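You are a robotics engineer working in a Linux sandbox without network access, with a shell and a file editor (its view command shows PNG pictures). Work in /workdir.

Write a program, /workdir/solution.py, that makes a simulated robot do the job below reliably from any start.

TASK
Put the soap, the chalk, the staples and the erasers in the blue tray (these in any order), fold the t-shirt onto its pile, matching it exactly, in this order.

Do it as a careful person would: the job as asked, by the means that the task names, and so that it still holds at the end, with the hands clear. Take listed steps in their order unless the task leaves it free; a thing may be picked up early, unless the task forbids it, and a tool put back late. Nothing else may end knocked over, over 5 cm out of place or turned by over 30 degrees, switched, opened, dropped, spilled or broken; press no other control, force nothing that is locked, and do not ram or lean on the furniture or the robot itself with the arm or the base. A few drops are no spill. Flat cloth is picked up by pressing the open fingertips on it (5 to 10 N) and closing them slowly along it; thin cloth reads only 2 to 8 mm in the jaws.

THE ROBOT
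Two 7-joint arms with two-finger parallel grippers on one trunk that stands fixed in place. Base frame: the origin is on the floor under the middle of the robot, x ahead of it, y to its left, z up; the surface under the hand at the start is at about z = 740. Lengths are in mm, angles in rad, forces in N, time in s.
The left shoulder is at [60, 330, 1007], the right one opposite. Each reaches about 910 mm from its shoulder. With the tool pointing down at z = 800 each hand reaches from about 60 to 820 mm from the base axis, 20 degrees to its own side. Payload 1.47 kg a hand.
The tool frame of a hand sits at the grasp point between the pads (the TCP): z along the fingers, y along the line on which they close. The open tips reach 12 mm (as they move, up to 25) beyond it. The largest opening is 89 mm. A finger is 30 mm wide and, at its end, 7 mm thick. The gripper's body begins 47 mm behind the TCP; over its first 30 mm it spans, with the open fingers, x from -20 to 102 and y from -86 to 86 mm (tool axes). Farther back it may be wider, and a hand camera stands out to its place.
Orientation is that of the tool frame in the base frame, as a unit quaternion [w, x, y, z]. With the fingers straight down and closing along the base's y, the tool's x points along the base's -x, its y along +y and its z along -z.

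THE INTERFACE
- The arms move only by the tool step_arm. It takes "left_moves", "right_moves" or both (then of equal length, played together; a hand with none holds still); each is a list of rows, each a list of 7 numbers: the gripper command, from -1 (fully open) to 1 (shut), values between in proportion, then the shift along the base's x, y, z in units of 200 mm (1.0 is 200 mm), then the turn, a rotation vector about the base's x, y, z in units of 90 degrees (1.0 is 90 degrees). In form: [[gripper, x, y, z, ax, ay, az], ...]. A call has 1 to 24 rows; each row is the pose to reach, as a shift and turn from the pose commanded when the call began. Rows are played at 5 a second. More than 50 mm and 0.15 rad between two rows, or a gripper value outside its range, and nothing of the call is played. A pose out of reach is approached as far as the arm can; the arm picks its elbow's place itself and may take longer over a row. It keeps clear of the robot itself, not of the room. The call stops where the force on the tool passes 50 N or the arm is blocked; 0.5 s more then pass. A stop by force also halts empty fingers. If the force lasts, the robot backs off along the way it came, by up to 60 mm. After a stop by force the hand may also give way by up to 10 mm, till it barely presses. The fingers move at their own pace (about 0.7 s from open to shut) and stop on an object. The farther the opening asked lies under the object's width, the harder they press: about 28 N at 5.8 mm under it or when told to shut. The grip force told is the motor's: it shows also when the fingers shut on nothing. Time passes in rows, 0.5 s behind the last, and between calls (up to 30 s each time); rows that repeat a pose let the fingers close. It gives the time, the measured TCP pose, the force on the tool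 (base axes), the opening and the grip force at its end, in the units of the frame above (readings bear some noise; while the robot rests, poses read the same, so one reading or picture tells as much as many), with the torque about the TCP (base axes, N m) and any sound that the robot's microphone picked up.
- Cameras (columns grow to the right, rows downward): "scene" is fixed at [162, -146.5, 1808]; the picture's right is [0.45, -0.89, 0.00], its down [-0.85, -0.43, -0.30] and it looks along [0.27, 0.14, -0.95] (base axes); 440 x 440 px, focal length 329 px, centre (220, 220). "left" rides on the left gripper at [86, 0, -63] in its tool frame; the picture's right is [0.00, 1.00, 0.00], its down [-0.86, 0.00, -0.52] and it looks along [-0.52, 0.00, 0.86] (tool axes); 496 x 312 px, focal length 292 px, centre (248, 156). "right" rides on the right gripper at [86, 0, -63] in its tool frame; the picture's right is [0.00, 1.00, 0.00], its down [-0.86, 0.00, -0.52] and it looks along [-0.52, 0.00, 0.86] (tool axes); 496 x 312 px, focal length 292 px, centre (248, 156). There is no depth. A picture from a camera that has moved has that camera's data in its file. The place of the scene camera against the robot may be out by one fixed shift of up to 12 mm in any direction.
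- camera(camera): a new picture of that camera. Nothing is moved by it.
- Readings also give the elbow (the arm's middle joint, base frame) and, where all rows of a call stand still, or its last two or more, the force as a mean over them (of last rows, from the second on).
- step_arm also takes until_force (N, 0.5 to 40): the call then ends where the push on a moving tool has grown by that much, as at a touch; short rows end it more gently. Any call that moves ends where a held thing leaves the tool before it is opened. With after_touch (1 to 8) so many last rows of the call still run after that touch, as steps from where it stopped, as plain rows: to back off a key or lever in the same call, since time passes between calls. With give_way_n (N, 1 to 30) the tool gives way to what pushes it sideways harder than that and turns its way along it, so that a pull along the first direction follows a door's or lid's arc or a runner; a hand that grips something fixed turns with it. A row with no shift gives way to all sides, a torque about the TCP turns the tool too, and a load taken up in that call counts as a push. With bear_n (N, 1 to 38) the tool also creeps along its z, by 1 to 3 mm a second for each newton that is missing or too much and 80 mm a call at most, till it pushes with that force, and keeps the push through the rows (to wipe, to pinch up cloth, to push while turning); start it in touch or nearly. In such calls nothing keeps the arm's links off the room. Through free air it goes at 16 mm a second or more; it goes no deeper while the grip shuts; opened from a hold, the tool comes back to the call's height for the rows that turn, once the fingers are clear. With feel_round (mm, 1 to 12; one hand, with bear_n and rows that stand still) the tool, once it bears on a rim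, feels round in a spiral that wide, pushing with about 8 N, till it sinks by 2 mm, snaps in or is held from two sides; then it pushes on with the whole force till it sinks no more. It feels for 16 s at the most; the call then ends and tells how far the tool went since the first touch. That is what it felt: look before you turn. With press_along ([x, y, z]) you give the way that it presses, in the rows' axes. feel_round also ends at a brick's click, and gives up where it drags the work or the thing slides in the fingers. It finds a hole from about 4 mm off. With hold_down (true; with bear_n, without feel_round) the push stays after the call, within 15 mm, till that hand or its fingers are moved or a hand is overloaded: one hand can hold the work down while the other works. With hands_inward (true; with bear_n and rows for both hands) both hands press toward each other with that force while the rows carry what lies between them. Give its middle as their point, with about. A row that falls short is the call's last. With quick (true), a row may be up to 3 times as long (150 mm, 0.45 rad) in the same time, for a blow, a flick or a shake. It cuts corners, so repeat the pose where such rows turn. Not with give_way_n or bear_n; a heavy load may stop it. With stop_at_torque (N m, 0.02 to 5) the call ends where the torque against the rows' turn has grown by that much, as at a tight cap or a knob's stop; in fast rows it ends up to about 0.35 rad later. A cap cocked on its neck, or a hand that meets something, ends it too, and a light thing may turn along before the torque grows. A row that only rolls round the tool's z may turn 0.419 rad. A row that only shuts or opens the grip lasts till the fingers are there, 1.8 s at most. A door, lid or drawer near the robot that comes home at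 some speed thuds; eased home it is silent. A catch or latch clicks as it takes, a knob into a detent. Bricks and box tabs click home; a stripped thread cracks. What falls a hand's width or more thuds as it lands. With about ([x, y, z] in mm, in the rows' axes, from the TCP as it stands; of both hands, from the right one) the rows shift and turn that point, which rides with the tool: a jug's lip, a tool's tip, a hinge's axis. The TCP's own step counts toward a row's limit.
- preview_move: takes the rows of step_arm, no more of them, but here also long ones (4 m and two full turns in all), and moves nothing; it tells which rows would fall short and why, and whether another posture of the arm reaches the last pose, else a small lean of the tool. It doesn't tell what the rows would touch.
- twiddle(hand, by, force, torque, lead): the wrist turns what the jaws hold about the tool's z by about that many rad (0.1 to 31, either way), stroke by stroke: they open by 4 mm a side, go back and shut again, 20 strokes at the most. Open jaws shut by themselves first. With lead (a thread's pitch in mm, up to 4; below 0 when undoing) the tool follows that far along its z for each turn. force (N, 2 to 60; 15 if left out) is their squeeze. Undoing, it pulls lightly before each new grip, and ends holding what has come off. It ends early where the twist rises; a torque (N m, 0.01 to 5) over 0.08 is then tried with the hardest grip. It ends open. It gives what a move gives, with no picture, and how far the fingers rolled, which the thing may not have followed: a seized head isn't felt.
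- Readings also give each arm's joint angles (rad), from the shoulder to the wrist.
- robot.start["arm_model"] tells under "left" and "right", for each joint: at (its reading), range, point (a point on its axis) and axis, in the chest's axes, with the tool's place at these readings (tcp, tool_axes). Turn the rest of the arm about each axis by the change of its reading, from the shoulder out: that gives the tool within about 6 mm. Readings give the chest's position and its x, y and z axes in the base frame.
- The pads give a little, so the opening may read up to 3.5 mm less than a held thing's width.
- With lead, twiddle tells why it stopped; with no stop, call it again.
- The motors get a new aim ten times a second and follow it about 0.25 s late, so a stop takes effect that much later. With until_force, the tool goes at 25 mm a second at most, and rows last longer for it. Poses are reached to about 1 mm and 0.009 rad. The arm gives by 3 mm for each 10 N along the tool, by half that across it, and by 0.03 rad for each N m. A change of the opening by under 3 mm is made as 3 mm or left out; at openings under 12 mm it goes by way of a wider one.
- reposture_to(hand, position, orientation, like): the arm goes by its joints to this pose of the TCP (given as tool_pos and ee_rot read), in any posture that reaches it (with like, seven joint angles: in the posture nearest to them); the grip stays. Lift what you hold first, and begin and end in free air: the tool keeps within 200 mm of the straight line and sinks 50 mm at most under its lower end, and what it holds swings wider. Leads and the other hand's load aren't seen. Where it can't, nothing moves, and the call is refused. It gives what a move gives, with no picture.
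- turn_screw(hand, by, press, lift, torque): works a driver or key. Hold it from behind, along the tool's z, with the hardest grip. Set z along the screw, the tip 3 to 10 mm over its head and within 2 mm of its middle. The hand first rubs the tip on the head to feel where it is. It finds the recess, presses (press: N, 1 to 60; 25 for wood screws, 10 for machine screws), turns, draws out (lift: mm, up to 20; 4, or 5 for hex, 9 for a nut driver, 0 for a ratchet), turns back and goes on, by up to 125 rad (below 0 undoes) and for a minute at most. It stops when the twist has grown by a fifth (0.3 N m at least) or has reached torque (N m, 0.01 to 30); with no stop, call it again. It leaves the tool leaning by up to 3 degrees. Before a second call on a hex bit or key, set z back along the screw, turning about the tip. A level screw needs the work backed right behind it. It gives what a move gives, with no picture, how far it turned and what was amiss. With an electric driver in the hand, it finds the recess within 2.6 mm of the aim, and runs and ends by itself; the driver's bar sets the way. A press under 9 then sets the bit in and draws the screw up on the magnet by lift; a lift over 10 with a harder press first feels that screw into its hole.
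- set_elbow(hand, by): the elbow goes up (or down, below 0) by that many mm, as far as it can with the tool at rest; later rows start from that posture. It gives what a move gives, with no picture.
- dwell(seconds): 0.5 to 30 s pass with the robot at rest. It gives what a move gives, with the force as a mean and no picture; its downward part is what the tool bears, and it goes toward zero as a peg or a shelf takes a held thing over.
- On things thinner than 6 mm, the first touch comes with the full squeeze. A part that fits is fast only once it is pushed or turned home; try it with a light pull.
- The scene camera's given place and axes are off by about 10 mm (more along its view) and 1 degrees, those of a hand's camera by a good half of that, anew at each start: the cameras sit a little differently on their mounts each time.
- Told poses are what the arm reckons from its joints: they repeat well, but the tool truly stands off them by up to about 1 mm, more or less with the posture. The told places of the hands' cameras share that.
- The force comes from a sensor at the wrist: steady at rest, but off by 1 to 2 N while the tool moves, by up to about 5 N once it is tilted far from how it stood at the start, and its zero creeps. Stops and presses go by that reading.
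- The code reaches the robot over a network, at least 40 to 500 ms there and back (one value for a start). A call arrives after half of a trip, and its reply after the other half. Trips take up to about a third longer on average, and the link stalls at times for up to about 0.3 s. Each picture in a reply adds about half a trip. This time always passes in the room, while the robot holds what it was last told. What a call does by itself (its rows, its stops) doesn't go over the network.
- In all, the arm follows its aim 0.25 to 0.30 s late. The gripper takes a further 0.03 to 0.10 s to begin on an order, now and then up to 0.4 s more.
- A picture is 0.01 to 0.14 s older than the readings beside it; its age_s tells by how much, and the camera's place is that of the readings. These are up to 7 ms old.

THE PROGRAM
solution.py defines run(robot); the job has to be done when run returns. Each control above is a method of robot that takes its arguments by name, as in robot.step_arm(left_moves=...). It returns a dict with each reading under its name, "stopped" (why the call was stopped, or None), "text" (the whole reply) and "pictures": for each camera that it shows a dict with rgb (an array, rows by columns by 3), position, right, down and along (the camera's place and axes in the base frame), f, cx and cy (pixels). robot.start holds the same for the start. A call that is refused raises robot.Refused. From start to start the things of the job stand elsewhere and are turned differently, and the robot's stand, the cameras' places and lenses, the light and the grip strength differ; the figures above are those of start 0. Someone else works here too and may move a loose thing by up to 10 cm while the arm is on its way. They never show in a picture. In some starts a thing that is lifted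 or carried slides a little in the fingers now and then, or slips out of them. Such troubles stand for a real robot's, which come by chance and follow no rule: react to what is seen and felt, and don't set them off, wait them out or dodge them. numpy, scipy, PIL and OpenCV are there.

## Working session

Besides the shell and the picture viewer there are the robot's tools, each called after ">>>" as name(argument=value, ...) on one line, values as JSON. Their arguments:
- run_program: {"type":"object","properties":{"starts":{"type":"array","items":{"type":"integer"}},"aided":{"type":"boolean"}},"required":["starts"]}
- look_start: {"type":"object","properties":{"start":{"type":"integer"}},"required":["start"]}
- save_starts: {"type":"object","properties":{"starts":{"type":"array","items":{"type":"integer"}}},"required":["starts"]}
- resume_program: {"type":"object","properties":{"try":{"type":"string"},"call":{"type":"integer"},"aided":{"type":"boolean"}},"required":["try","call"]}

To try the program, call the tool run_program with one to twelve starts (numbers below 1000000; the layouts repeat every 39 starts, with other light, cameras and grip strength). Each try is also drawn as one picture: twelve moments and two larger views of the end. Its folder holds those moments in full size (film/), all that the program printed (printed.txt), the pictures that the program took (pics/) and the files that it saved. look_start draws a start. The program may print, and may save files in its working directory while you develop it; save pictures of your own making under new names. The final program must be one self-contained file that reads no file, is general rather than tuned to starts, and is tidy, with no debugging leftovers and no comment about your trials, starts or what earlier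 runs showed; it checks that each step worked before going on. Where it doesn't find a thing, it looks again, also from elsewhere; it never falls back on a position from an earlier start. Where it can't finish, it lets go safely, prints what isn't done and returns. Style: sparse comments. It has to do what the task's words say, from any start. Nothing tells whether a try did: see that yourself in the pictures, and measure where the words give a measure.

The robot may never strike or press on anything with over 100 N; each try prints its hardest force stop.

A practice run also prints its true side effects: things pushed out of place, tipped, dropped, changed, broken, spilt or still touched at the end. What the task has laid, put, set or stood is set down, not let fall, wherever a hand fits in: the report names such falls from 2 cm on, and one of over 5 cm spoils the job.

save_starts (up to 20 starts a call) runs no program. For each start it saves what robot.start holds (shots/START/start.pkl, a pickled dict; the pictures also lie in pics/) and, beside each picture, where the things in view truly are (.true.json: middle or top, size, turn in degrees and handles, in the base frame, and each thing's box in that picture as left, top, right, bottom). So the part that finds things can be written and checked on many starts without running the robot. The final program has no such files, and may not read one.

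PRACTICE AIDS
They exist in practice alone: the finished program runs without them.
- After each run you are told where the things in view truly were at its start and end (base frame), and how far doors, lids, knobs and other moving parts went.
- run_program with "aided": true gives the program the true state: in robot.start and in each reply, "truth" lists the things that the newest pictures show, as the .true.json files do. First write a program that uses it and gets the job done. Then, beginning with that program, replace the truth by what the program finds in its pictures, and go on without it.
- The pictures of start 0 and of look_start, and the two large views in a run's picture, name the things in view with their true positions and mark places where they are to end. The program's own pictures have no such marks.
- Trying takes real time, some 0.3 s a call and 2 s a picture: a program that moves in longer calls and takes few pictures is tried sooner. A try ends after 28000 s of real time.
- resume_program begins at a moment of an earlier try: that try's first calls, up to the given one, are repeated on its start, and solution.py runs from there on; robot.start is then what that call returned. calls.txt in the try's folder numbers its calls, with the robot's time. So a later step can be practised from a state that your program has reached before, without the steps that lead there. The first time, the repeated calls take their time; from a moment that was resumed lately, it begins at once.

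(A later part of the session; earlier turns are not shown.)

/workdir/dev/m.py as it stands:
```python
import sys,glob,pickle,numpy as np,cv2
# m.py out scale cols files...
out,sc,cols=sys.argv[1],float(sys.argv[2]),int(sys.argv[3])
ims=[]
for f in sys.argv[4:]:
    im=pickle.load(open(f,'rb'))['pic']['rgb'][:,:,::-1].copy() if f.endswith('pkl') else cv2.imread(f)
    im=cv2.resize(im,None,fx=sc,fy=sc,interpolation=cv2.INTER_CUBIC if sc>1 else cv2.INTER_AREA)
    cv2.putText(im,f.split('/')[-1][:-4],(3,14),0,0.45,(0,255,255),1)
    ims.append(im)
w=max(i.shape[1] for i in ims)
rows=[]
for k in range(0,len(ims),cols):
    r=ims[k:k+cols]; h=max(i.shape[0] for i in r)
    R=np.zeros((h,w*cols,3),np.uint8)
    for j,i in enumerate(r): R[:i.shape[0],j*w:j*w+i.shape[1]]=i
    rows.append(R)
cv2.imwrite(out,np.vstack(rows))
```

```bash
cd /workdir; for s in 0 1 9 19 23; do echo == $s; cut -c1-230 runs/008_start$s/log.txt; done; for s in 3 6 7 14 18 29 36; do head -1 runs/008_start$s/log.txt | cut -c1-100;  tail -1 runs/008_start$s/log.txt | cut -c1-10; done;  python3 dev/m.py v/a.png 0.62 6 $(for s in 0 1 3 6 7 9 14 18 19 23 29 36; do ls runs/008_start$s/s*left*.pkl; done)
```

```text
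== 0
[82] boxes t=52.7 l:[399.8, 430.2, 1050.7] F[0.1, 0.2, 0.2] o54.1 g0.1 r:[399.9, -330.2, 1051.1] F[0.1, 0.1, -0.5] o48.1 g0.0
[100] down t=55.6 l:[552.1, 291.5, 769.2] F[0.2, -0.2, 1.4] o38.7 g0.5 r:[400.0, -329.6, 1050.8] F[-0.1, 0.6, -0.3] o48.1 g0.0
[133] pinch t=57.9 l:[553.4, 290.6, 768.8] F[1.3, -1.2, 7.1] o3.6 g27.9 r:[399.9, -329.6, 1050.8] F[-0.1, 0.5, -0.2] o48.1 g0.1
[236] lifted t=64.9 l:[462.3, 129.9, 1301.1] F[0.0, 0.2, -0.3] o3.6 g27.8 r:[419.9, -310.5, 1049.6] F[-1.8, 1.5, 1.4] o88.4 g0.1
[238] [[434.0, 60.0, 828.0], [483.0, 74.0, 980.0], [483.0, 120.0, 1284.0], [503.0, 150.0, 847.0]]
[303] grab t=70.3 l:[462.0, 129.2, 1301.1] F[-0.1, 0.2, -0.4] o3.6 g28.1 r:[429.8, 54.6, 845.7] F[-1.2, 1.2, 0.9] o2.1 g27.9
[368] hung t=75.3 l:[303.6, 409.8, 1059.4] F[-0.1, -1.6, -0.1] o3.6 g28.1 r:[304.7, -48.9, 1062.6] F[0.2, 2.2, -0.6] o2.1 g27.0
[414] stopped: None | short True ["left joints allow a turn about the tool's z of: [3.142, -2.967]", "right joints allow a turn about the tool's z of: [6.109, -0.349]"] [1.749, -1.682, -1.541, 1.993, -1.691, 1.4, 0.101] [0.236, 1.
[414] laid t=78.7 l:[603.3, 410.2, 773.7] F[-1.1, -1.1, 3.7] o3.6 g27.8 r:[603.9, -45.7, 797.7] F[-11.6, 1.0, 34.9] o2.1 g27.4
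[464] stopped: None | short True ["left joints allow a turn about the tool's z of: [4.189, -2.094]", "right joints allow a turn about the tool's z of: [6.283, -0.698]"] [1.96, -0.977, -0.712, 1.941, -1.14, 1.744, 1.091] [-1.539, 0
[465] diag ([[634.0, -41.0, 754.0], [486.0, 159.0, 742.0], [613.0, 400.0, 744.0], [333.0, 96.0, 743.0]], [415.0, 337.0, 742.0], 0.66)
[468] stopped: None | short True ['right hand out of reach, approached as far as the arm can: row 8 (row 8: joint 6 at its end (1 is at the shoulder); short by 7.0 mm and 0.0 rad)', "left joints allow a turn about the tool's z of:
[468] down t=87.6 l:[371.1, 121.1, 926.4] F[-0.1, 0.0, 0.7] o54.3 g0.1 r:[579.6, -93.3, 895.5] F[0.9, 0.4, -0.6] o54.9 g0.1
[470] pinch t=89.3 l:[371.8, 120.8, 920.6] F[0.3, 0.0, 0.2] o0.0 g22.6 r:[579.0, -92.0, 893.6] F[0.2, 0.4, -0.8] o0.0 g22.7
[472] stopped: None | short True ['right hand out of reach, approached as far as the arm can: row 1 (row 1: joint 6 at its end (1 is at the shoulder); short by 21.0 mm and 0.017 rad)', "left joints allow a turn about the tool's z 
[477] hung t=94.7 l:[305.0, 306.1, 1153.1] F[-0.3, 0.0, 0.4] o0.0 g22.6 r:[304.2, 54.0, 1152.8] F[0.1, 0.7, -0.2] o0.0 g22.9
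[483] stopped: None | short True ['right hand out of reach, approached as far as the arm can: row 12 (row 12: the arm is stretched; short by 10.0 mm and 0.0 rad)', "left joints allow a turn about the tool's z of: [3.316, -2.618]",
[483] laid t=98.0 l:[561.5, 305.6, 861.7] F[-0.2, 0.2, 0.2] o0.0 g22.7 r:[553.7, 53.7, 867.8] F[0.4, 0.8, -0.1] o0.0 g22.3
[489] side ([[634.0, -41.0, 754.0], [486.0, 159.0, 742.0], [613.0, 400.0, 744.0], [333.0, 96.0, 743.0]], [415.0, 337.0, 742.0], 0.66)
[493] stopped: None | short True ['right hand out of reach, approached as far as the arm can: row 8 (row 8: joint 6 at its end (1 is at the shoulder); short by 8.0 mm and 0.0 rad)', "left joints allow a turn about the tool's z of:
[493] down t=105.9 l:[490.1, 176.2, 927.0] F[-0.2, 0.3, 0.2] o54.3 g0.0 r:[577.8, -91.7, 901.5] F[0.4, 0.7, -0.4] o54.3 g0.1
[494] pinch t=107.1 l:[490.3, 176.5, 925.9] F[0.1, 0.1, 0.2] o0.0 g22.1 r:[578.0, -91.4, 901.1] F[0.2, 0.2, 0.1] o0.0 g20.3
[496] stopped: None | short True ['right hand out of reach, approached as far as the arm can: row 1 (row 1: joint 6 at its end (1 is at the shoulder); short by 36.0 mm and 0.0 rad)', "left joints allow a turn about the tool's z of
[501] hung t=111.8 l:[304.1, 305.0, 1153.4] F[0.1, 0.0, 0.2] o0.0 g22.5 r:[304.9, 54.9, 1154.1] F[0.2, 0.5, -0.1] o0.0 g20.8
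[508] stopped: None | short True ['right hand out of reach, approached as far as the arm can: row 12 (row 12: the arm is stretched; short by 10.0 mm and 0.0 rad)', "left joints allow a turn about the tool's z of: [3.316, -2.618]",
[508] laid t=115.4 l:[561.2, 305.0, 861.6] F[0.1, 0.3, 0.4] o0.0 g22.6 r:[554.8, 54.6, 868.6] F[0.1, 0.3, -0.4] o0.0 g20.3
[515] hem ([[634.0, -41.0, 754.0], [486.0, 159.0, 742.0], [613.0, 400.0, 744.0], [333.0, 96.0, 743.0]], [415.0, 337.0, 742.0], 0.66)
== 1
[86] boxes t=53.8 l:[400.2, 429.6, 1050.0] F[0.2, -0.5, -0.3] o54.4 g0.2 r:[399.6, -329.8, 1050.6] F[0.0, 0.1, 0.5] o48.5 g0.1
[100] down t=57.0 l:[508.8, 172.6, 771.7] F[0.1, 0.9, 4.3] o39.6 g1.2 r:[399.5, -329.3, 1050.2] F[-0.1, 0.2, 0.5] o47.9 g0.1
[118] pinch t=58.3 l:[509.4, 172.2, 771.6] F[0.0, 0.5, 5.1] o4.1 g20.0 r:[399.5, -329.4, 1050.2] F[-0.1, 0.1, 0.5] o47.9 g0.1
[196] lifted t=64.8 l:[460.2, 201.2, 1301.3] F[0.3, -1.0, -1.0] o3.6 g19.8 r:[420.3, -235.5, 1050.6] F[-0.4, 0.3, 0.4] o88.7 g0.0
[199] [[529.0, 174.0, 826.0], [443.0, 224.0, 988.0], [482.0, 192.0, 1283.0], [484.0, 242.0, 864.0]]
[240] grab t=69.7 l:[460.5, 201.4, 1301.4] F[0.1, -1.3, -1.4] o3.6 g19.8 r:[524.8, 168.3, 844.1] F[0.0, 0.2, 0.3] o2.4 g19.7
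[324] stopped: None | short True ['right hand out of reach, approached as far as the arm can: row 2 (row 2: the arm is stretched; short by 11.0 mm and 0.017 rad)', "left joints allow a turn about the tool's z of: [2.967, -4.014]",
[324] hung t=74.8 l:[537.7, 476.7, 1094.2] F[0.3, -1.3, -0.5] o3.6 g19.4 r:[528.3, 34.2, 1100.7] F[0.0, 0.7, 0.0] o2.4 g20.1
[342] stopped: None | short True ['right hand out of reach, approached as far as the arm can: row 1 (row 1: the arm is stretched; short by 27.0 mm and 0.052 rad)', "left joints allow a turn about the tool's z of: [2.967, -4.014]",
[342] laid t=76.0 l:[554.3, 479.2, 1074.0] F[0.0, -1.1, -0.3] o3.6 g19.4 r:[529.4, 33.3, 1099.1] F[-0.1, 0.7, 0.0] o2.4 g20.1
[385] diag ([[551.0, 9.0, 774.0], [517.0, 164.0, 751.0], [515.0, 460.0, 753.0], [523.0, 133.0, 741.0]], [545.0, 352.0, 742.0], 0.28)
[391] stopped: None | short True ['right hand out of reach, approached as far as the arm can: row 9 (row 9: joint 6 at its end (1 is at the shoulder); short by 7.0 mm and 0.0 rad)', "left joints allow a turn about the tool's z of:
[391] down t=85.3 l:[518.6, 160.3, 892.7] F[0.1, 0.0, -0.3] o50.3 g0.1 r:[533.6, -15.4, 880.7] F[0.1, 0.2, 0.4] o50.8 g0.0
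[393] pinch t=86.6 l:[518.7, 160.5, 891.7] F[0.2, -0.1, -0.3] o0.0 g11.6 r:[533.8, -15.3, 878.7] F[0.1, 0.3, 0.2] o0.0 g15.5
[396] stopped: None | short True ['right hand out of reach, approached as far as the arm can: row 1 (row 1: joint 6 at its end (1 is at the shoulder); short by 19.0 mm and 0.0 rad)', "left joints allow a turn about the tool's z of
[398] stopped: None | short True ['right hand out of reach, approached as far as the arm can: row 1 (row 1: joint 6 at its end (1 is at the shoulder); short by 35.0 mm and 0.052 rad)', "left joints allow a turn about the tool's z 
[398] hung t=88.6 l:[538.3, 184.0, 952.5] F[0.2, -0.4, -0.1] o0.0 g11.6 r:[532.1, -15.5, 900.9] F[0.1, 0.2, 0.3] o0.0 g15.7
[403] stopped: None | short True ['right hand out of reach, approached as far as the arm can: row 1 (row 1: joint 6 at its end (1 is at the shoulder); short by 33.0 mm and 0.052 rad)', "left joints allow a turn about the tool's z 
[403] laid t=90.5 l:[553.1, 208.1, 971.6] F[0.1, -0.3, -0.3] o0.0 g12.3 r:[531.9, -14.6, 901.9] F[0.3, 0.3, 0.1] o0.0 g15.2
[411] side ([[551.0, 9.0, 774.0], [517.0, 164.0, 751.0], [515.0, 460.0, 753.0], [523.0, 133.0, 741.0]], [545.0, 352.0, 742.0], 0.28)
[415] stopped: None | short True ['right hand out of reach, approached as far as the arm can: row 9 (row 9: joint 6 at its end (1 is at the shoulder); short by 6.0 mm and 0.0 rad)', "left joints allow a turn about the tool's z of:
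[415] down t=98.2 l:[515.4, 188.0, 893.3] F[0.0, -0.3, -0.6] o50.0 g0.1 r:[532.7, -15.1, 880.9] F[0.5, 0.8, 0.9] o50.0 g0.1
[417] pinch t=99.5 l:[515.5, 188.3, 892.0] F[0.1, -0.2, -0.5] o0.0 g16.4 r:[533.2, -15.6, 880.0] F[0.0, 0.3, 0.3] o0.0 g16.8
[419] stopped: None | short True ['right hand out of reach, approached as far as the arm can: row 1 (row 1: joint 6 at its end (1 is at the shoulder); short by 28.0 mm and 0.0 rad)', "left joints allow a turn about the tool's z of
[421] stopped: None | short True ['right hand out of reach, approached as far as the arm can: row 1 (row 1: joint 6 at its end (1 is at the shoulder); short by 39.0 mm and 0.07 rad)', "left joints allow a turn about the tool's z o
[421] hung t=101.3 l:[538.1, 213.0, 955.2] F[0.2, -0.1, -0.5] o0.0 g16.4 r:[532.6, -14.9, 893.2] F[0.1, 0.3, 0.2] o0.0 g16.2
[425] stopped: None | short True ['right hand out of reach, approached as far as the arm can: row 1 (row 1: joint 6 at its end (1 is at the shoulder); short by 29.0 mm and 0.052 rad)', "left joints allow a turn about the tool's z 
[425] laid t=102.7 l:[551.3, 231.5, 971.6] F[0.0, -0.3, -0.3] o0.0 g16.6 r:[533.0, -13.0, 896.0] F[0.3, 0.2, 0.3] o0.0 g16.4
[433] hem ([[551.0, 9.0, 774.0], [517.0, 164.0, 751.0], [515.0, 460.0, 753.0], [523.0, 133.0, 741.0]], [545.0, 352.0, 742.0], 0.28)
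== 9
[83] boxes t=54.8 l:[438.5, -58.0, 879.9] F[-0.1, -0.2, 0.1] o48.0 g0.0 r:[399.7, -329.8, 1049.9] F[-0.1, 0.1, 0.0] o44.5 g0.0
[107] down t=58.4 l:[542.0, 405.0, 772.1] F[-0.6, -0.2, 6.4] o39.7 g0.7 r:[399.7, -329.8, 1049.9] F[-0.1, 0.4, -0.2] o44.5 g0.2
[125] pinch t=59.7 l:[542.8, 403.6, 772.8] F[0.2, -1.4, 6.9] o3.5 g23.8 r:[399.6, -329.9, 1049.9] F[-0.1, 0.3, -0.2] o44.5 g0.0
[326] lifted t=66.7 l:[460.0, 224.7, 1300.8] F[-0.4, -0.2, 1.4] o3.2 g23.4 r:[420.4, -209.6, 1050.2] F[-0.4, -0.2, 0.1] o89.0 g0.1
[332] [[546.0, 158.0, 935.0], [489.0, 235.0, 958.0], [482.0, 221.0, 1280.0], [538.0, 288.0, 1074.0]]
[440] grab t=71.5 l:[459.7, 225.3, 1300.5] F[-0.6, -0.6, 1.1] o3.2 g24.0 r:[541.6, 151.8, 953.4] F[-0.1, 0.4, 0.3] o2.6 g24.0
[538] hung t=76.9 l:[292.6, 459.5, 1058.8] F[-0.1, 0.0, 0.3] o3.2 g23.8 r:[295.2, 101.1, 1063.1] F[-0.2, 0.5, -0.2] o2.6 g24.2
[598] laid t=80.5 l:[593.8, 459.8, 773.9] F[-1.8, -0.2, 6.4] o3.2 g23.8 r:[595.2, 100.7, 775.5] F[0.0, 0.2, 0.5] o2.6 g24.2
[648] diag ([[587.0, 91.0, 749.0], [384.0, 235.0, 744.0], [598.0, 460.0, 745.0], [479.0, 330.0, 741.0]], [563.0, 405.0, 768.0], 0.48)
[658] down t=90.0 l:[495.4, 329.1, 768.4] F[1.3, 0.5, 9.7] o46.7 g2.6 r:[584.7, 107.8, 770.8] F[0.0, 1.1, 0.6] o46.1 g0.1
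[687] pinch t=91.9 l:[495.0, 328.4, 771.9] F[1.4, -0.5, 7.2] o9.3 g23.6 r:[584.1, 108.2, 767.3] F[-1.0, 0.6, 6.7] o3.8 g14.9
[718] stopped: None | short True ['right hand out of reach, approached as far as the arm can: row 6 (row 6: the arm is stretched; short by 29.0 mm and 0.0 rad)', "left joints allow a turn about the tool's z of: [5.411, -1.396]", "
[761] hung t=98.3 l:[294.3, 404.9, 1153.0] F[0.3, -5.8, 0.8] o8.3 g22.0 r:[294.2, 156.4, 1152.9] F[-0.8, 5.7, 0.1] o3.5 g23.7
[812] laid t=102.8 l:[664.5, 401.1, 781.8] F[-2.1, -4.8, 8.7] o8.3 g21.8 r:[660.3, 157.5, 777.3] F[-0.9, 5.1, 0.9] o3.5 g24.3
[840] stopped: None | short True ["left joints allow a turn about the tool's z of: [2.967, -2.967]", "right joints allow a turn about the tool's z of: [3.142, -3.316]"] [1.957, -1.67, -1.497, 1.742, -1.662, 1.414, 0.042] [-2.007, 
[857] stopped: None | short True ["left joints allow a turn about the tool's z of: [4.014, -3.84]", "right joints allow a turn about the tool's z of: [4.363, -4.014]"] [1.703, -1.176, -0.59, 2.082, -1.133, 1.791, 0.939] [-0.834, -
[858] side ([[672.0, 168.0, 750.0], [558.0, 374.0, 749.0], [688.0, 353.0, 741.0], [661.0, 399.0, 780.0]], [649.0, 310.0, 746.0], 0.22)
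[870] down t=115.3 l:[573.0, 367.7, 769.8] F[-0.9, 0.2, 4.0] o46.4 g0.5 r:[660.2, 180.8, 772.8] F[-0.6, 0.2, 0.1] o45.4 g0.1
[893] pinch t=117.5 l:[573.7, 367.3, 768.8] F[-0.1, -0.4, 8.0] o3.8 g23.7 r:[663.8, 182.2, 770.2] F[-1.6, -0.3, 6.3] o1.6 g23.9
[925] stopped: None | short True ['right hand out of reach, approached as far as the arm can: row 6 (row 6: the arm is stretched; short by 44.0 mm and 0.0 rad)', "left joints allow a turn about the tool's z of: [4.887, -1.745]", "
[952] hung t=123.8 l:[294.9, 405.5, 1152.6] F[-0.2, -2.3, 0.6] o3.8 g24.0 r:[295.1, 154.7, 1153.2] F[0.3, 2.1, -0.5] o1.6 g23.8
[982] laid t=128.2 l:[665.1, 405.1, 775.4] F[-1.1, -1.8, 2.9] o3.8 g23.7 r:[662.2, 154.3, 774.6] F[-0.1, 2.4, -0.2] o1.6 g23.9
[1011] hem ([[641.0, 113.0, 744.0], [720.0, 361.0, 750.0], [427.0, 422.0, 741.0], [323.0, 162.0, 741.0]], [321.0, 380.0, 758.0], 0.66)
== 19
[86] boxes t=57.0 l:[502.5, -106.2, 880.4] F[-0.2, 0.0, 0.3] o48.0 g0.0 r:[399.2, -329.2, 1050.2] F[0.2, -0.6, -0.1] o44.0 g0.0
[104] down t=61.4 l:[602.3, 342.2, 769.8] F[-0.2, -0.2, 0.8] o39.2 g0.3 r:[399.2, -329.3, 1050.2] F[0.2, -0.3, 0.0] o44.0 g0.1
[132] pinch t=63.4 l:[603.6, 341.5, 768.2] F[0.3, -1.0, 7.0] o3.6 g28.1 r:[399.1, -329.3, 1050.2] F[0.1, -0.3, -0.3] o44.0 g0.1
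[228] lifted t=70.4 l:[511.1, 176.1, 1300.7] F[0.0, -0.1, -0.5] o3.6 g28.5 r:[470.4, -260.4, 1050.6] F[0.5, -0.4, -0.3] o88.8 g0.0
[232] [[491.0, 144.0, 808.0], [503.0, 114.0, 963.0], [533.0, 170.0, 1285.0], [585.0, 181.0, 846.0]]
[308] grab t=77.9 l:[511.2, 176.1, 1300.6] F[-0.1, 0.0, -0.6] o3.6 g28.2 r:[487.1, 138.4, 826.9] F[0.3, -0.4, -0.2] o2.4 g27.5
[375] hung t=83.3 l:[353.9, 467.1, 1059.3] F[0.2, -2.4, 0.2] o3.6 g28.0 r:[355.0, -7.6, 1063.6] F[0.0, 2.1, -0.9] o2.4 g27.5
[427] stopped: None | short True ["left joints allow a turn about the tool's z of: [2.793, -4.014]", "right joints allow a turn about the tool's z of: [3.665, -2.967]"] [2.4, -0.702, -2.621, 1.829, -0.284, 0.524, -0.616] [-1.958, 
[427] laid t=87.2 l:[653.8, 467.4, 772.3] F[-0.2, -2.3, 2.1] o3.6 g27.8 r:[658.0, -4.8, 796.0] F[-6.4, 1.5, 24.9] o2.4 g28.0
[474] stopped: None | short True ["left joints allow a turn about the tool's z of: [3.142, -3.665]", "right joints allow a turn about the tool's z of: [4.363, -4.014]"] [2.32, 0.614, -2.414, 1.953, 0.48, 1.129, -0.171] [-0.976, -0
[475] diag ([[665.0, 3.0, 771.0], [577.0, 181.0, 741.0], [653.0, 469.0, 751.0], [402.0, 110.0, 745.0]], [478.0, 358.0, 742.0], 0.6)
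[484] down t=97.8 l:[415.5, 118.3, 769.1] F[0.0, -0.2, 0.5] o45.6 g0.0 r:[661.9, 17.4, 772.3] F[2.2, -1.3, 4.0] o48.8 g2.0
[524] pinch t=100.2 l:[416.3, 118.3, 766.9] F[-1.8, 0.1, 7.6] o2.0 g28.1 r:[660.5, 19.2, 771.5] F[-2.0, -1.0, 6.8] o30.4 g19.0
[564] stopped: None | short True ['right hand out of reach, approached as far as the arm can: row 5 (row 5: the arm is stretched; short by 11.0 mm and 0.0 rad)', "left joints allow a turn about the tool's z of: [2.443, -4.363]", "
[590] hung t=106.4 l:[354.5, 355.1, 1153.3] F[-0.2, 0.1, -0.1] o2.0 g28.4 r:[354.8, 105.1, 1153.3] F[0.2, -0.1, -0.5] o30.4 g19.1
[649] laid t=111.7 l:[724.4, 355.3, 774.5] F[-0.2, -0.1, 0.3] o2.0 g27.6 r:[719.2, 103.0, 773.7] F[0.0, -0.2, 0.5] o30.4 g19.6
[716] side ([[741.0, 87.0, 749.0], [512.0, 38.0, 742.0], [461.0, 308.0, 745.0], [730.0, 343.0, 744.0]], [503.0, 419.0, 743.0], 0.69)
[728] down t=127.8 l:[728.3, 96.9, 770.1] F[-0.1, -0.2, 0.9] o45.6 g0.2 r:[515.2, 53.6, 769.9] F[0.7, 0.5, 0.1] o45.6 g0.0
[748] pinch t=130.3 l:[729.2, 96.6, 769.5] F[-1.3, 0.7, 6.6] o2.8 g27.7 r:[516.9, 55.7, 766.8] F[-0.5, 1.0, 6.7] o3.2 g27.5
[764] stopped: None | short True ['left hand out of reach, approached as far as the arm can: row 5 (row 5: the arm is stretched; short by 32.0 mm and 0.0 rad)', "left joints allow a turn about the tool's z of: [4.189, -2.094]", "r
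[788] hung t=136.4 l:[354.6, 355.6, 1152.5] F[-0.3, -0.1, 0.0] o2.8 g27.7 r:[355.0, 104.5, 1153.3] F[0.4, 0.1, -0.6] o3.2 g28.0
[820] laid t=141.2 l:[724.6, 355.4, 775.8] F[-0.2, -0.1, 1.2] o2.8 g28.1 r:[720.2, 102.3, 773.6] F[0.0, 0.0, 0.9] o3.2 g27.8
[836] hem ([[743.0, 367.0, 757.0], [742.0, 101.0, 742.0], [460.0, 47.0, 744.0], [423.0, 430.0, 745.0]], [351.0, 218.0, 742.0], 0.84)
== 23
[92] boxes t=58.9 l:[400.2, 429.7, 1049.9] F[-0.2, -0.3, 0.4] o54.0 g0.0 r:[400.2, -330.3, 1050.0] F[0.3, -0.1, 0.2] o48.0 g0.1
[107] down t=62.0 l:[592.5, 303.6, 771.7] F[-0.3, -0.4, 5.4] o39.3 g0.5 r:[399.9, -329.5, 1050.0] F[-0.1, 0.4, -0.2] o48.0 g0.1
[125] pinch t=63.3 l:[593.0, 302.8, 771.6] F[0.1, -1.6, 5.7] o3.9 g28.0 r:[399.8, -329.7, 1050.0] F[-0.1, 0.0, -0.2] o48.0 g0.1
[215] lifted t=70.5 l:[460.8, 129.6, 1301.2] F[-0.2, -0.2, -0.5] o3.9 g27.8 r:[420.3, -310.8, 1050.3] F[-0.6, -0.2, 1.0] o88.8 g0.1
[217] [[458.0, 135.0, 815.0], [538.0, 134.0, 972.0], [483.0, 120.0, 1284.0], [482.0, 97.0, 856.0]]
[316] grab t=78.5 l:[460.8, 129.7, 1301.2] F[-0.1, -0.6, -0.3] o3.9 g27.7 r:[454.3, 129.5, 833.0] F[-0.6, -0.2, 0.4] o2.7 g27.8
[427] hung t=84.4 l:[302.4, 414.5, 1059.7] F[0.0, -2.9, 0.5] o3.9 g28.0 r:[305.1, -53.5, 1062.9] F[-0.6, 2.7, -0.9] o2.7 g28.5
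[486] stopped: None | short True ["left joints allow a turn about the tool's z of: [3.142, -4.014]", "right joints allow a turn about the tool's z of: [3.84, -2.793]"] [1.848, -1.042, -1.941, 2.007, -1.185, 0.805, 0.014] [-1.817, 
[486] laid t=88.0 l:[602.7, 414.3, 773.1] F[-0.4, -2.9, 2.0] o3.9 g27.8 r:[606.5, -51.9, 786.6] F[-6.8, 0.9, 16.4] o2.7 g28.1
[533] stopped: None | short True ["left joints allow a turn about the tool's z of: [4.189, -2.443]", "right joints allow a turn about the tool's z of: [4.363, -4.014]"] [1.309, -0.632, -0.552, 2.0, -0.717, 1.316, 0.834] [-0.96, -0
[534] diag ([[617.0, -60.0, 751.0], [492.0, 130.0, 754.0], [595.0, 427.0, 752.0], [365.0, 77.0, 750.0]], [473.0, 313.0, 742.0], 0.54)
[541] down t=96.5 l:[378.2, 85.8, 770.4] F[-0.2, -0.9, 0.6] o45.6 g0.0 r:[613.2, -43.3, 771.3] F[-0.1, 2.0, 1.6] o45.9 g0.0
[571] pinch t=98.8 l:[380.4, 84.7, 766.4] F[0.9, 0.1, 7.4] o2.7 g27.8 r:[613.8, -43.9, 767.7] F[-2.5, 1.1, 8.0] o3.6 g27.4
[626] hung t=103.8 l:[302.7, 306.0, 1150.6] F[0.0, -0.6, 0.4] o2.7 g28.0 r:[304.1, 53.3, 1149.3] F[0.0, 0.2, -0.3] o3.6 g28.1
[674] laid t=108.2 l:[673.6, 305.9, 771.9] F[-0.2, -0.5, 0.5] o2.7 g28.2 r:[673.2, 54.3, 771.8] F[-0.3, 0.3, 0.6] o3.6 g28.4
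[710] side ([[704.0, 76.0, 767.0], [552.0, 104.0, 742.0], [428.0, 211.0, 741.0], [695.0, 307.0, 750.0]], [455.0, 338.0, 743.0], 0.58)
[731] down t=118.4 l:[548.5, 119.7, 769.9] F[1.4, -0.5, 7.4] o44.1 g1.6 r:[688.1, 81.7, 773.9] F[-0.8, -0.4, 6.0] o46.5 g0.6
[812] pinch t=124.1 l:[549.0, 119.7, 771.1] F[0.1, -0.2, 8.1] o8.1 g24.2 r:[687.9, 83.1, 773.1] F[-2.9, -0.6, 7.0] o3.9 g8.0
[844] stopped: None | short True ['right hand out of reach, approached as far as the arm can: row 5 (row 5: the arm is stretched; short by 22.0 mm and 0.0 rad)', "left joints allow a turn about the tool's z of: [4.363, -2.269]", "
[878] stopped: stopped in row 10 (right hand): the force on the tool passed its limit at 50 N (the readings are from after the stop); the commanded pose is now the measured one | short True ["left joints allow a turn about the too
[878] hung t=130.2 l:[340.8, 277.7, 1128.4] F[0.2, 1.1, 0.9] o7.5 g22.2 r:[359.6, 62.3, 1121.1] F[-0.4, 0.3, 0.0] o0.9 g0.0
[920] laid t=135.3 l:[675.8, 302.8, 778.2] F[-2.0, -0.4, 8.5] o7.5 g22.9 r:[674.5, 55.1, 775.6] F[0.0, 0.1, 0.0] o0.0 g22.9
[982] hem ([[593.0, 213.0, 742.0], [676.0, 282.0, 755.0], [419.0, 351.0, 744.0], [624.0, 278.0, 741.0]], [524.0, 329.0, 741.0], 0.26)
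[89] boxes t=54.5 l:[399.6, 430.2, 1050.0] F[-0.2, -0.2, 0.0] o54.1 g0.0 r:[399.6, -329.9, 1050.1] F
[970] hem 
[87] boxes t=56.1 l:[399.7, 430.0, 1049.9] F[-0.2, -0.3, -0.3] o53.9 g0.1 r:[399.2, -329.9, 1050.3] 
[455] hem 
[43] stopped: stopped in row 5 (right hand): the held thing left the tool; the commanded pose is now
[748] hem 
[81] boxes t=51.4 l:[399.6, 430.4, 1050.5] F[0.4, 0.2, 0.3] o54.0 g0.0 r:[400.3, -329.8, 1050.3] F[0
[858] hem 
[86] boxes t=54.2 l:[400.0, 429.8, 1050.2] F[0.6, -0.5, 0.5] o54.0 g0.1 r:[399.8, -329.4, 1050.2] F[
[509] hem 
[73] stopped: stopped in row 5 (right hand): the held thing left the tool; the commanded pose is now
[444] hem 
[38] stopped: None | short True ['left hand out of reach, approached as far as the arm can: row 3 (r
[828] hem 
```

View /workdir/v/a.png

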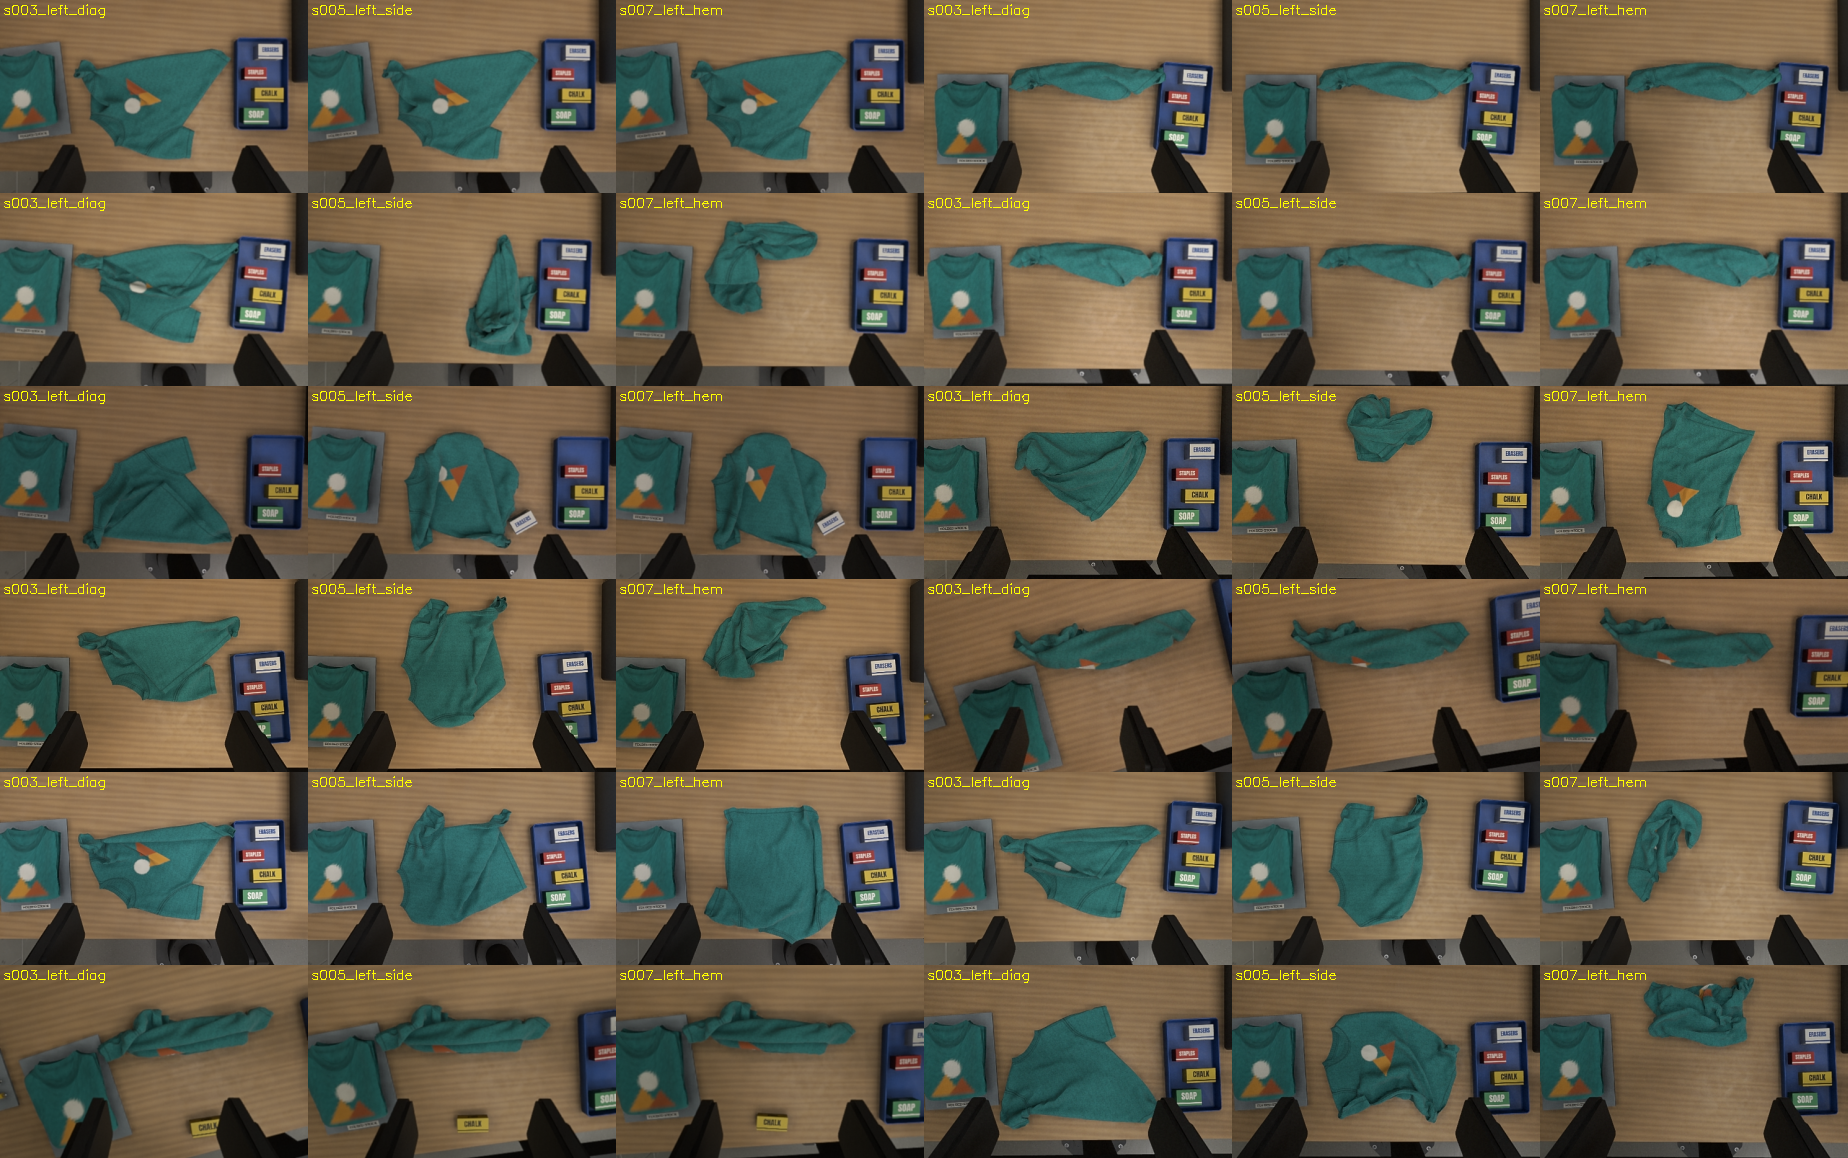

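```bash
cd /workdir; cat > dev/vis.py <<'E'
import numpy as np, cv2, pickle
def project(p,P):
    d=np.asarray(P,float)-p["position"]; z=d@p["along"]
    return np.stack([p["cx"]+p["f"]*(d@p["right"])/z,p["cy"]+p["f"]*(d@p["down"])/z],-1)
def ortho(p,c,half=300,z=745,mm=1.0):
    n=int(2*half/mm); i=(np.arange(n)+.5)*mm-half
    X,Y=np.meshgrid(c[0]-i,c[1]-i,indexing="ij")
    uv=project(p,np.stack([X,Y,np.full_like(X,z)],-1)).astype(np.float32)-0.5
    return cv2.remap(p["rgb"],uv[...,0],uv[...,1],cv2.INTER_CUBIC)
def load(f): return pickle.load(open(f,"rb"))
def tshirt(d):
    for x in d["truth"] or []:
        if x["name"]=="teal t-shirt": return x
if __name__=="__main__":
    import sys
    out,mm,cols=sys.argv[1],float(sys.argv[2]),int(sys.argv[3]); ims=[]
    for f in sys.argv[4:]:
        d=load(f); p=d["pic"]; c=p["position"]+p["along"]*(745-p["position"][2])/p["along"][2]
        im=ortho(p,c,mm=mm)[:,:,::-1].copy(); S=tshirt(d)
        if S:
            for k,q in enumerate(S["own_corners"]+[S["neck"]]):
                u=(int((c[1]-q[1]+300)/mm),int((c[0]-q[0]+300)/mm)); cv2.circle(im,u,3,(0,0,255),-1); cv2.putText(im,"0123N"[k],(u[0]+4,u[1]),0,.5,(0,255,255),1)
        cv2.putText(im,f.split("start")[-1][:-4]+" %d,%d"%(c[0],c[1]),(3,14),0,.45,(255,255,255),1); ims.append(im)
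    ims+=[np.zeros_like(ims[0])]*(-len(ims)%cols)
    cv2.imwrite(out,np.vstack([np.hstack(ims[i:i+cols]) for i in range(0,len(ims),cols)]))
E
R=runs/008_start; python3 dev/vis.py v/a.png 1 3 ${R}19/s007* ${R}19/s005* ${R}19/s003* ${R}0/s003* ${R}7/s003* ${R}36/s003*; grep -h stopped ${R}36/log.txt ${R}3/log.txt | cut -c1-420 | head -8
```

```text
[38] stopped: None | short True ['left hand out of reach, approached as far as the arm can: row 3 (row 3: the arm would meet the other arm; short by 35.0 mm and 0.0 rad)', "left joints allow a turn about the tool's z of: [0.0, -0.524]"] [1.588, 0.792, -0.764, 1.471, 0.588, 1.115, -0.826] [-0.97, -0.867, 0.642, 2.379, 0.613, 1.379, -0.759]
[556] stopped: None | short True ['left hand out of reach, approached as far as the arm can: row 7 (row 7: joint 1 at its end (1 is at the shoulder); short by 31.0 mm and 0.0 rad)', "left joints allow a turn about the tool's z of: [1.92, -4.014]", "right joints allow a turn about the tool's z of: [3.316, -4.014]"] [3.063, -1.047, -1.614, 0.883, -1.129, 1.871, -1.049] [-0.422, -0.677, 0.768, 2.142, 0.452, 1.527, 0.541
[586] stopped: None | short True ['right hand out of reach, approached as far as the arm can: row 10 (row 10: the arm is stretched; short by 6.0 mm and 0.017 rad)', "left joints allow a turn about the tool's z of: [2.967, -3.316]", "right joints allow a turn about the tool's z of: [2.967, -3.142]"] [2.71, -0.892, -1.585, 0.857, -1.011, 1.759, -0.089] [0.295, 0.869, 0.859, 0.377, -0.723, 1.778, 0.185]
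[782] stopped: None | short True ['right hand out of reach, approached as far as the arm can: row 9 (row 9: the arm is stretched; short by 21.0 mm and 0.035 rad)', "left joints allow a turn about the tool's z of: [3.142, -3.142]", "right joints allow a turn about the tool's z of: [2.967, -3.142]"] [2.56, -0.705, -1.735, 1.11, -0.71, 1.587, 0.021] [0.258, 0.922, 1.148, 0.389, -0.97, 1.815, 0.195]
[803] stopped: stopped in row 4 (left hand): the force on the tool passed its limit at 50 N (the readings are from after the stop); the commanded pose is now the measured one | short True ["left joints allow a turn about the tool's z of: [3.316, -3.316]", "right joints allow a turn about the tool's z of: [2.793, -3.491]", 'stops so far: 1, the hardest at 50 N', 'stopped in row 4 (left hand): the force on the tool pas
[466] stopped: None | short True ["left joints allow a turn about the tool's z of: [3.142, -3.84]", "right joints allow a turn about the tool's z of: [3.84, -3.491]"] [2.07, -1.1, -1.972, 1.831, -1.19, 0.857, 0.077] [-0.026, 0.679, 0.429, 1.754, -0.405, 0.524, 0.105]
[519] stopped: None | short True ["left joints allow a turn about the tool's z of: [4.189, -2.269]", "right joints allow a turn about the tool's z of: [4.363, -3.84]"] [1.653, -0.476, -0.845, 1.805, -0.756, 1.304, 0.869] [-0.38, -0.663, 0.269, 2.471, 0.243, 1.148, -0.431]
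[527] stopped: stopped in row 12 (right hand): the force on the tool passed its limit at 50 N (the readings are from after the stop); the commanded pose is now the measured one | short True ["left joints allow a turn about the tool's z of: [3.491, -3.142]", "right joints allow a turn about the tool's z of: [3.142, -3.491]", 'stops so far: 1, the hardest at 50 N', 'stopped in row 12 (right hand): the force on the tool
```

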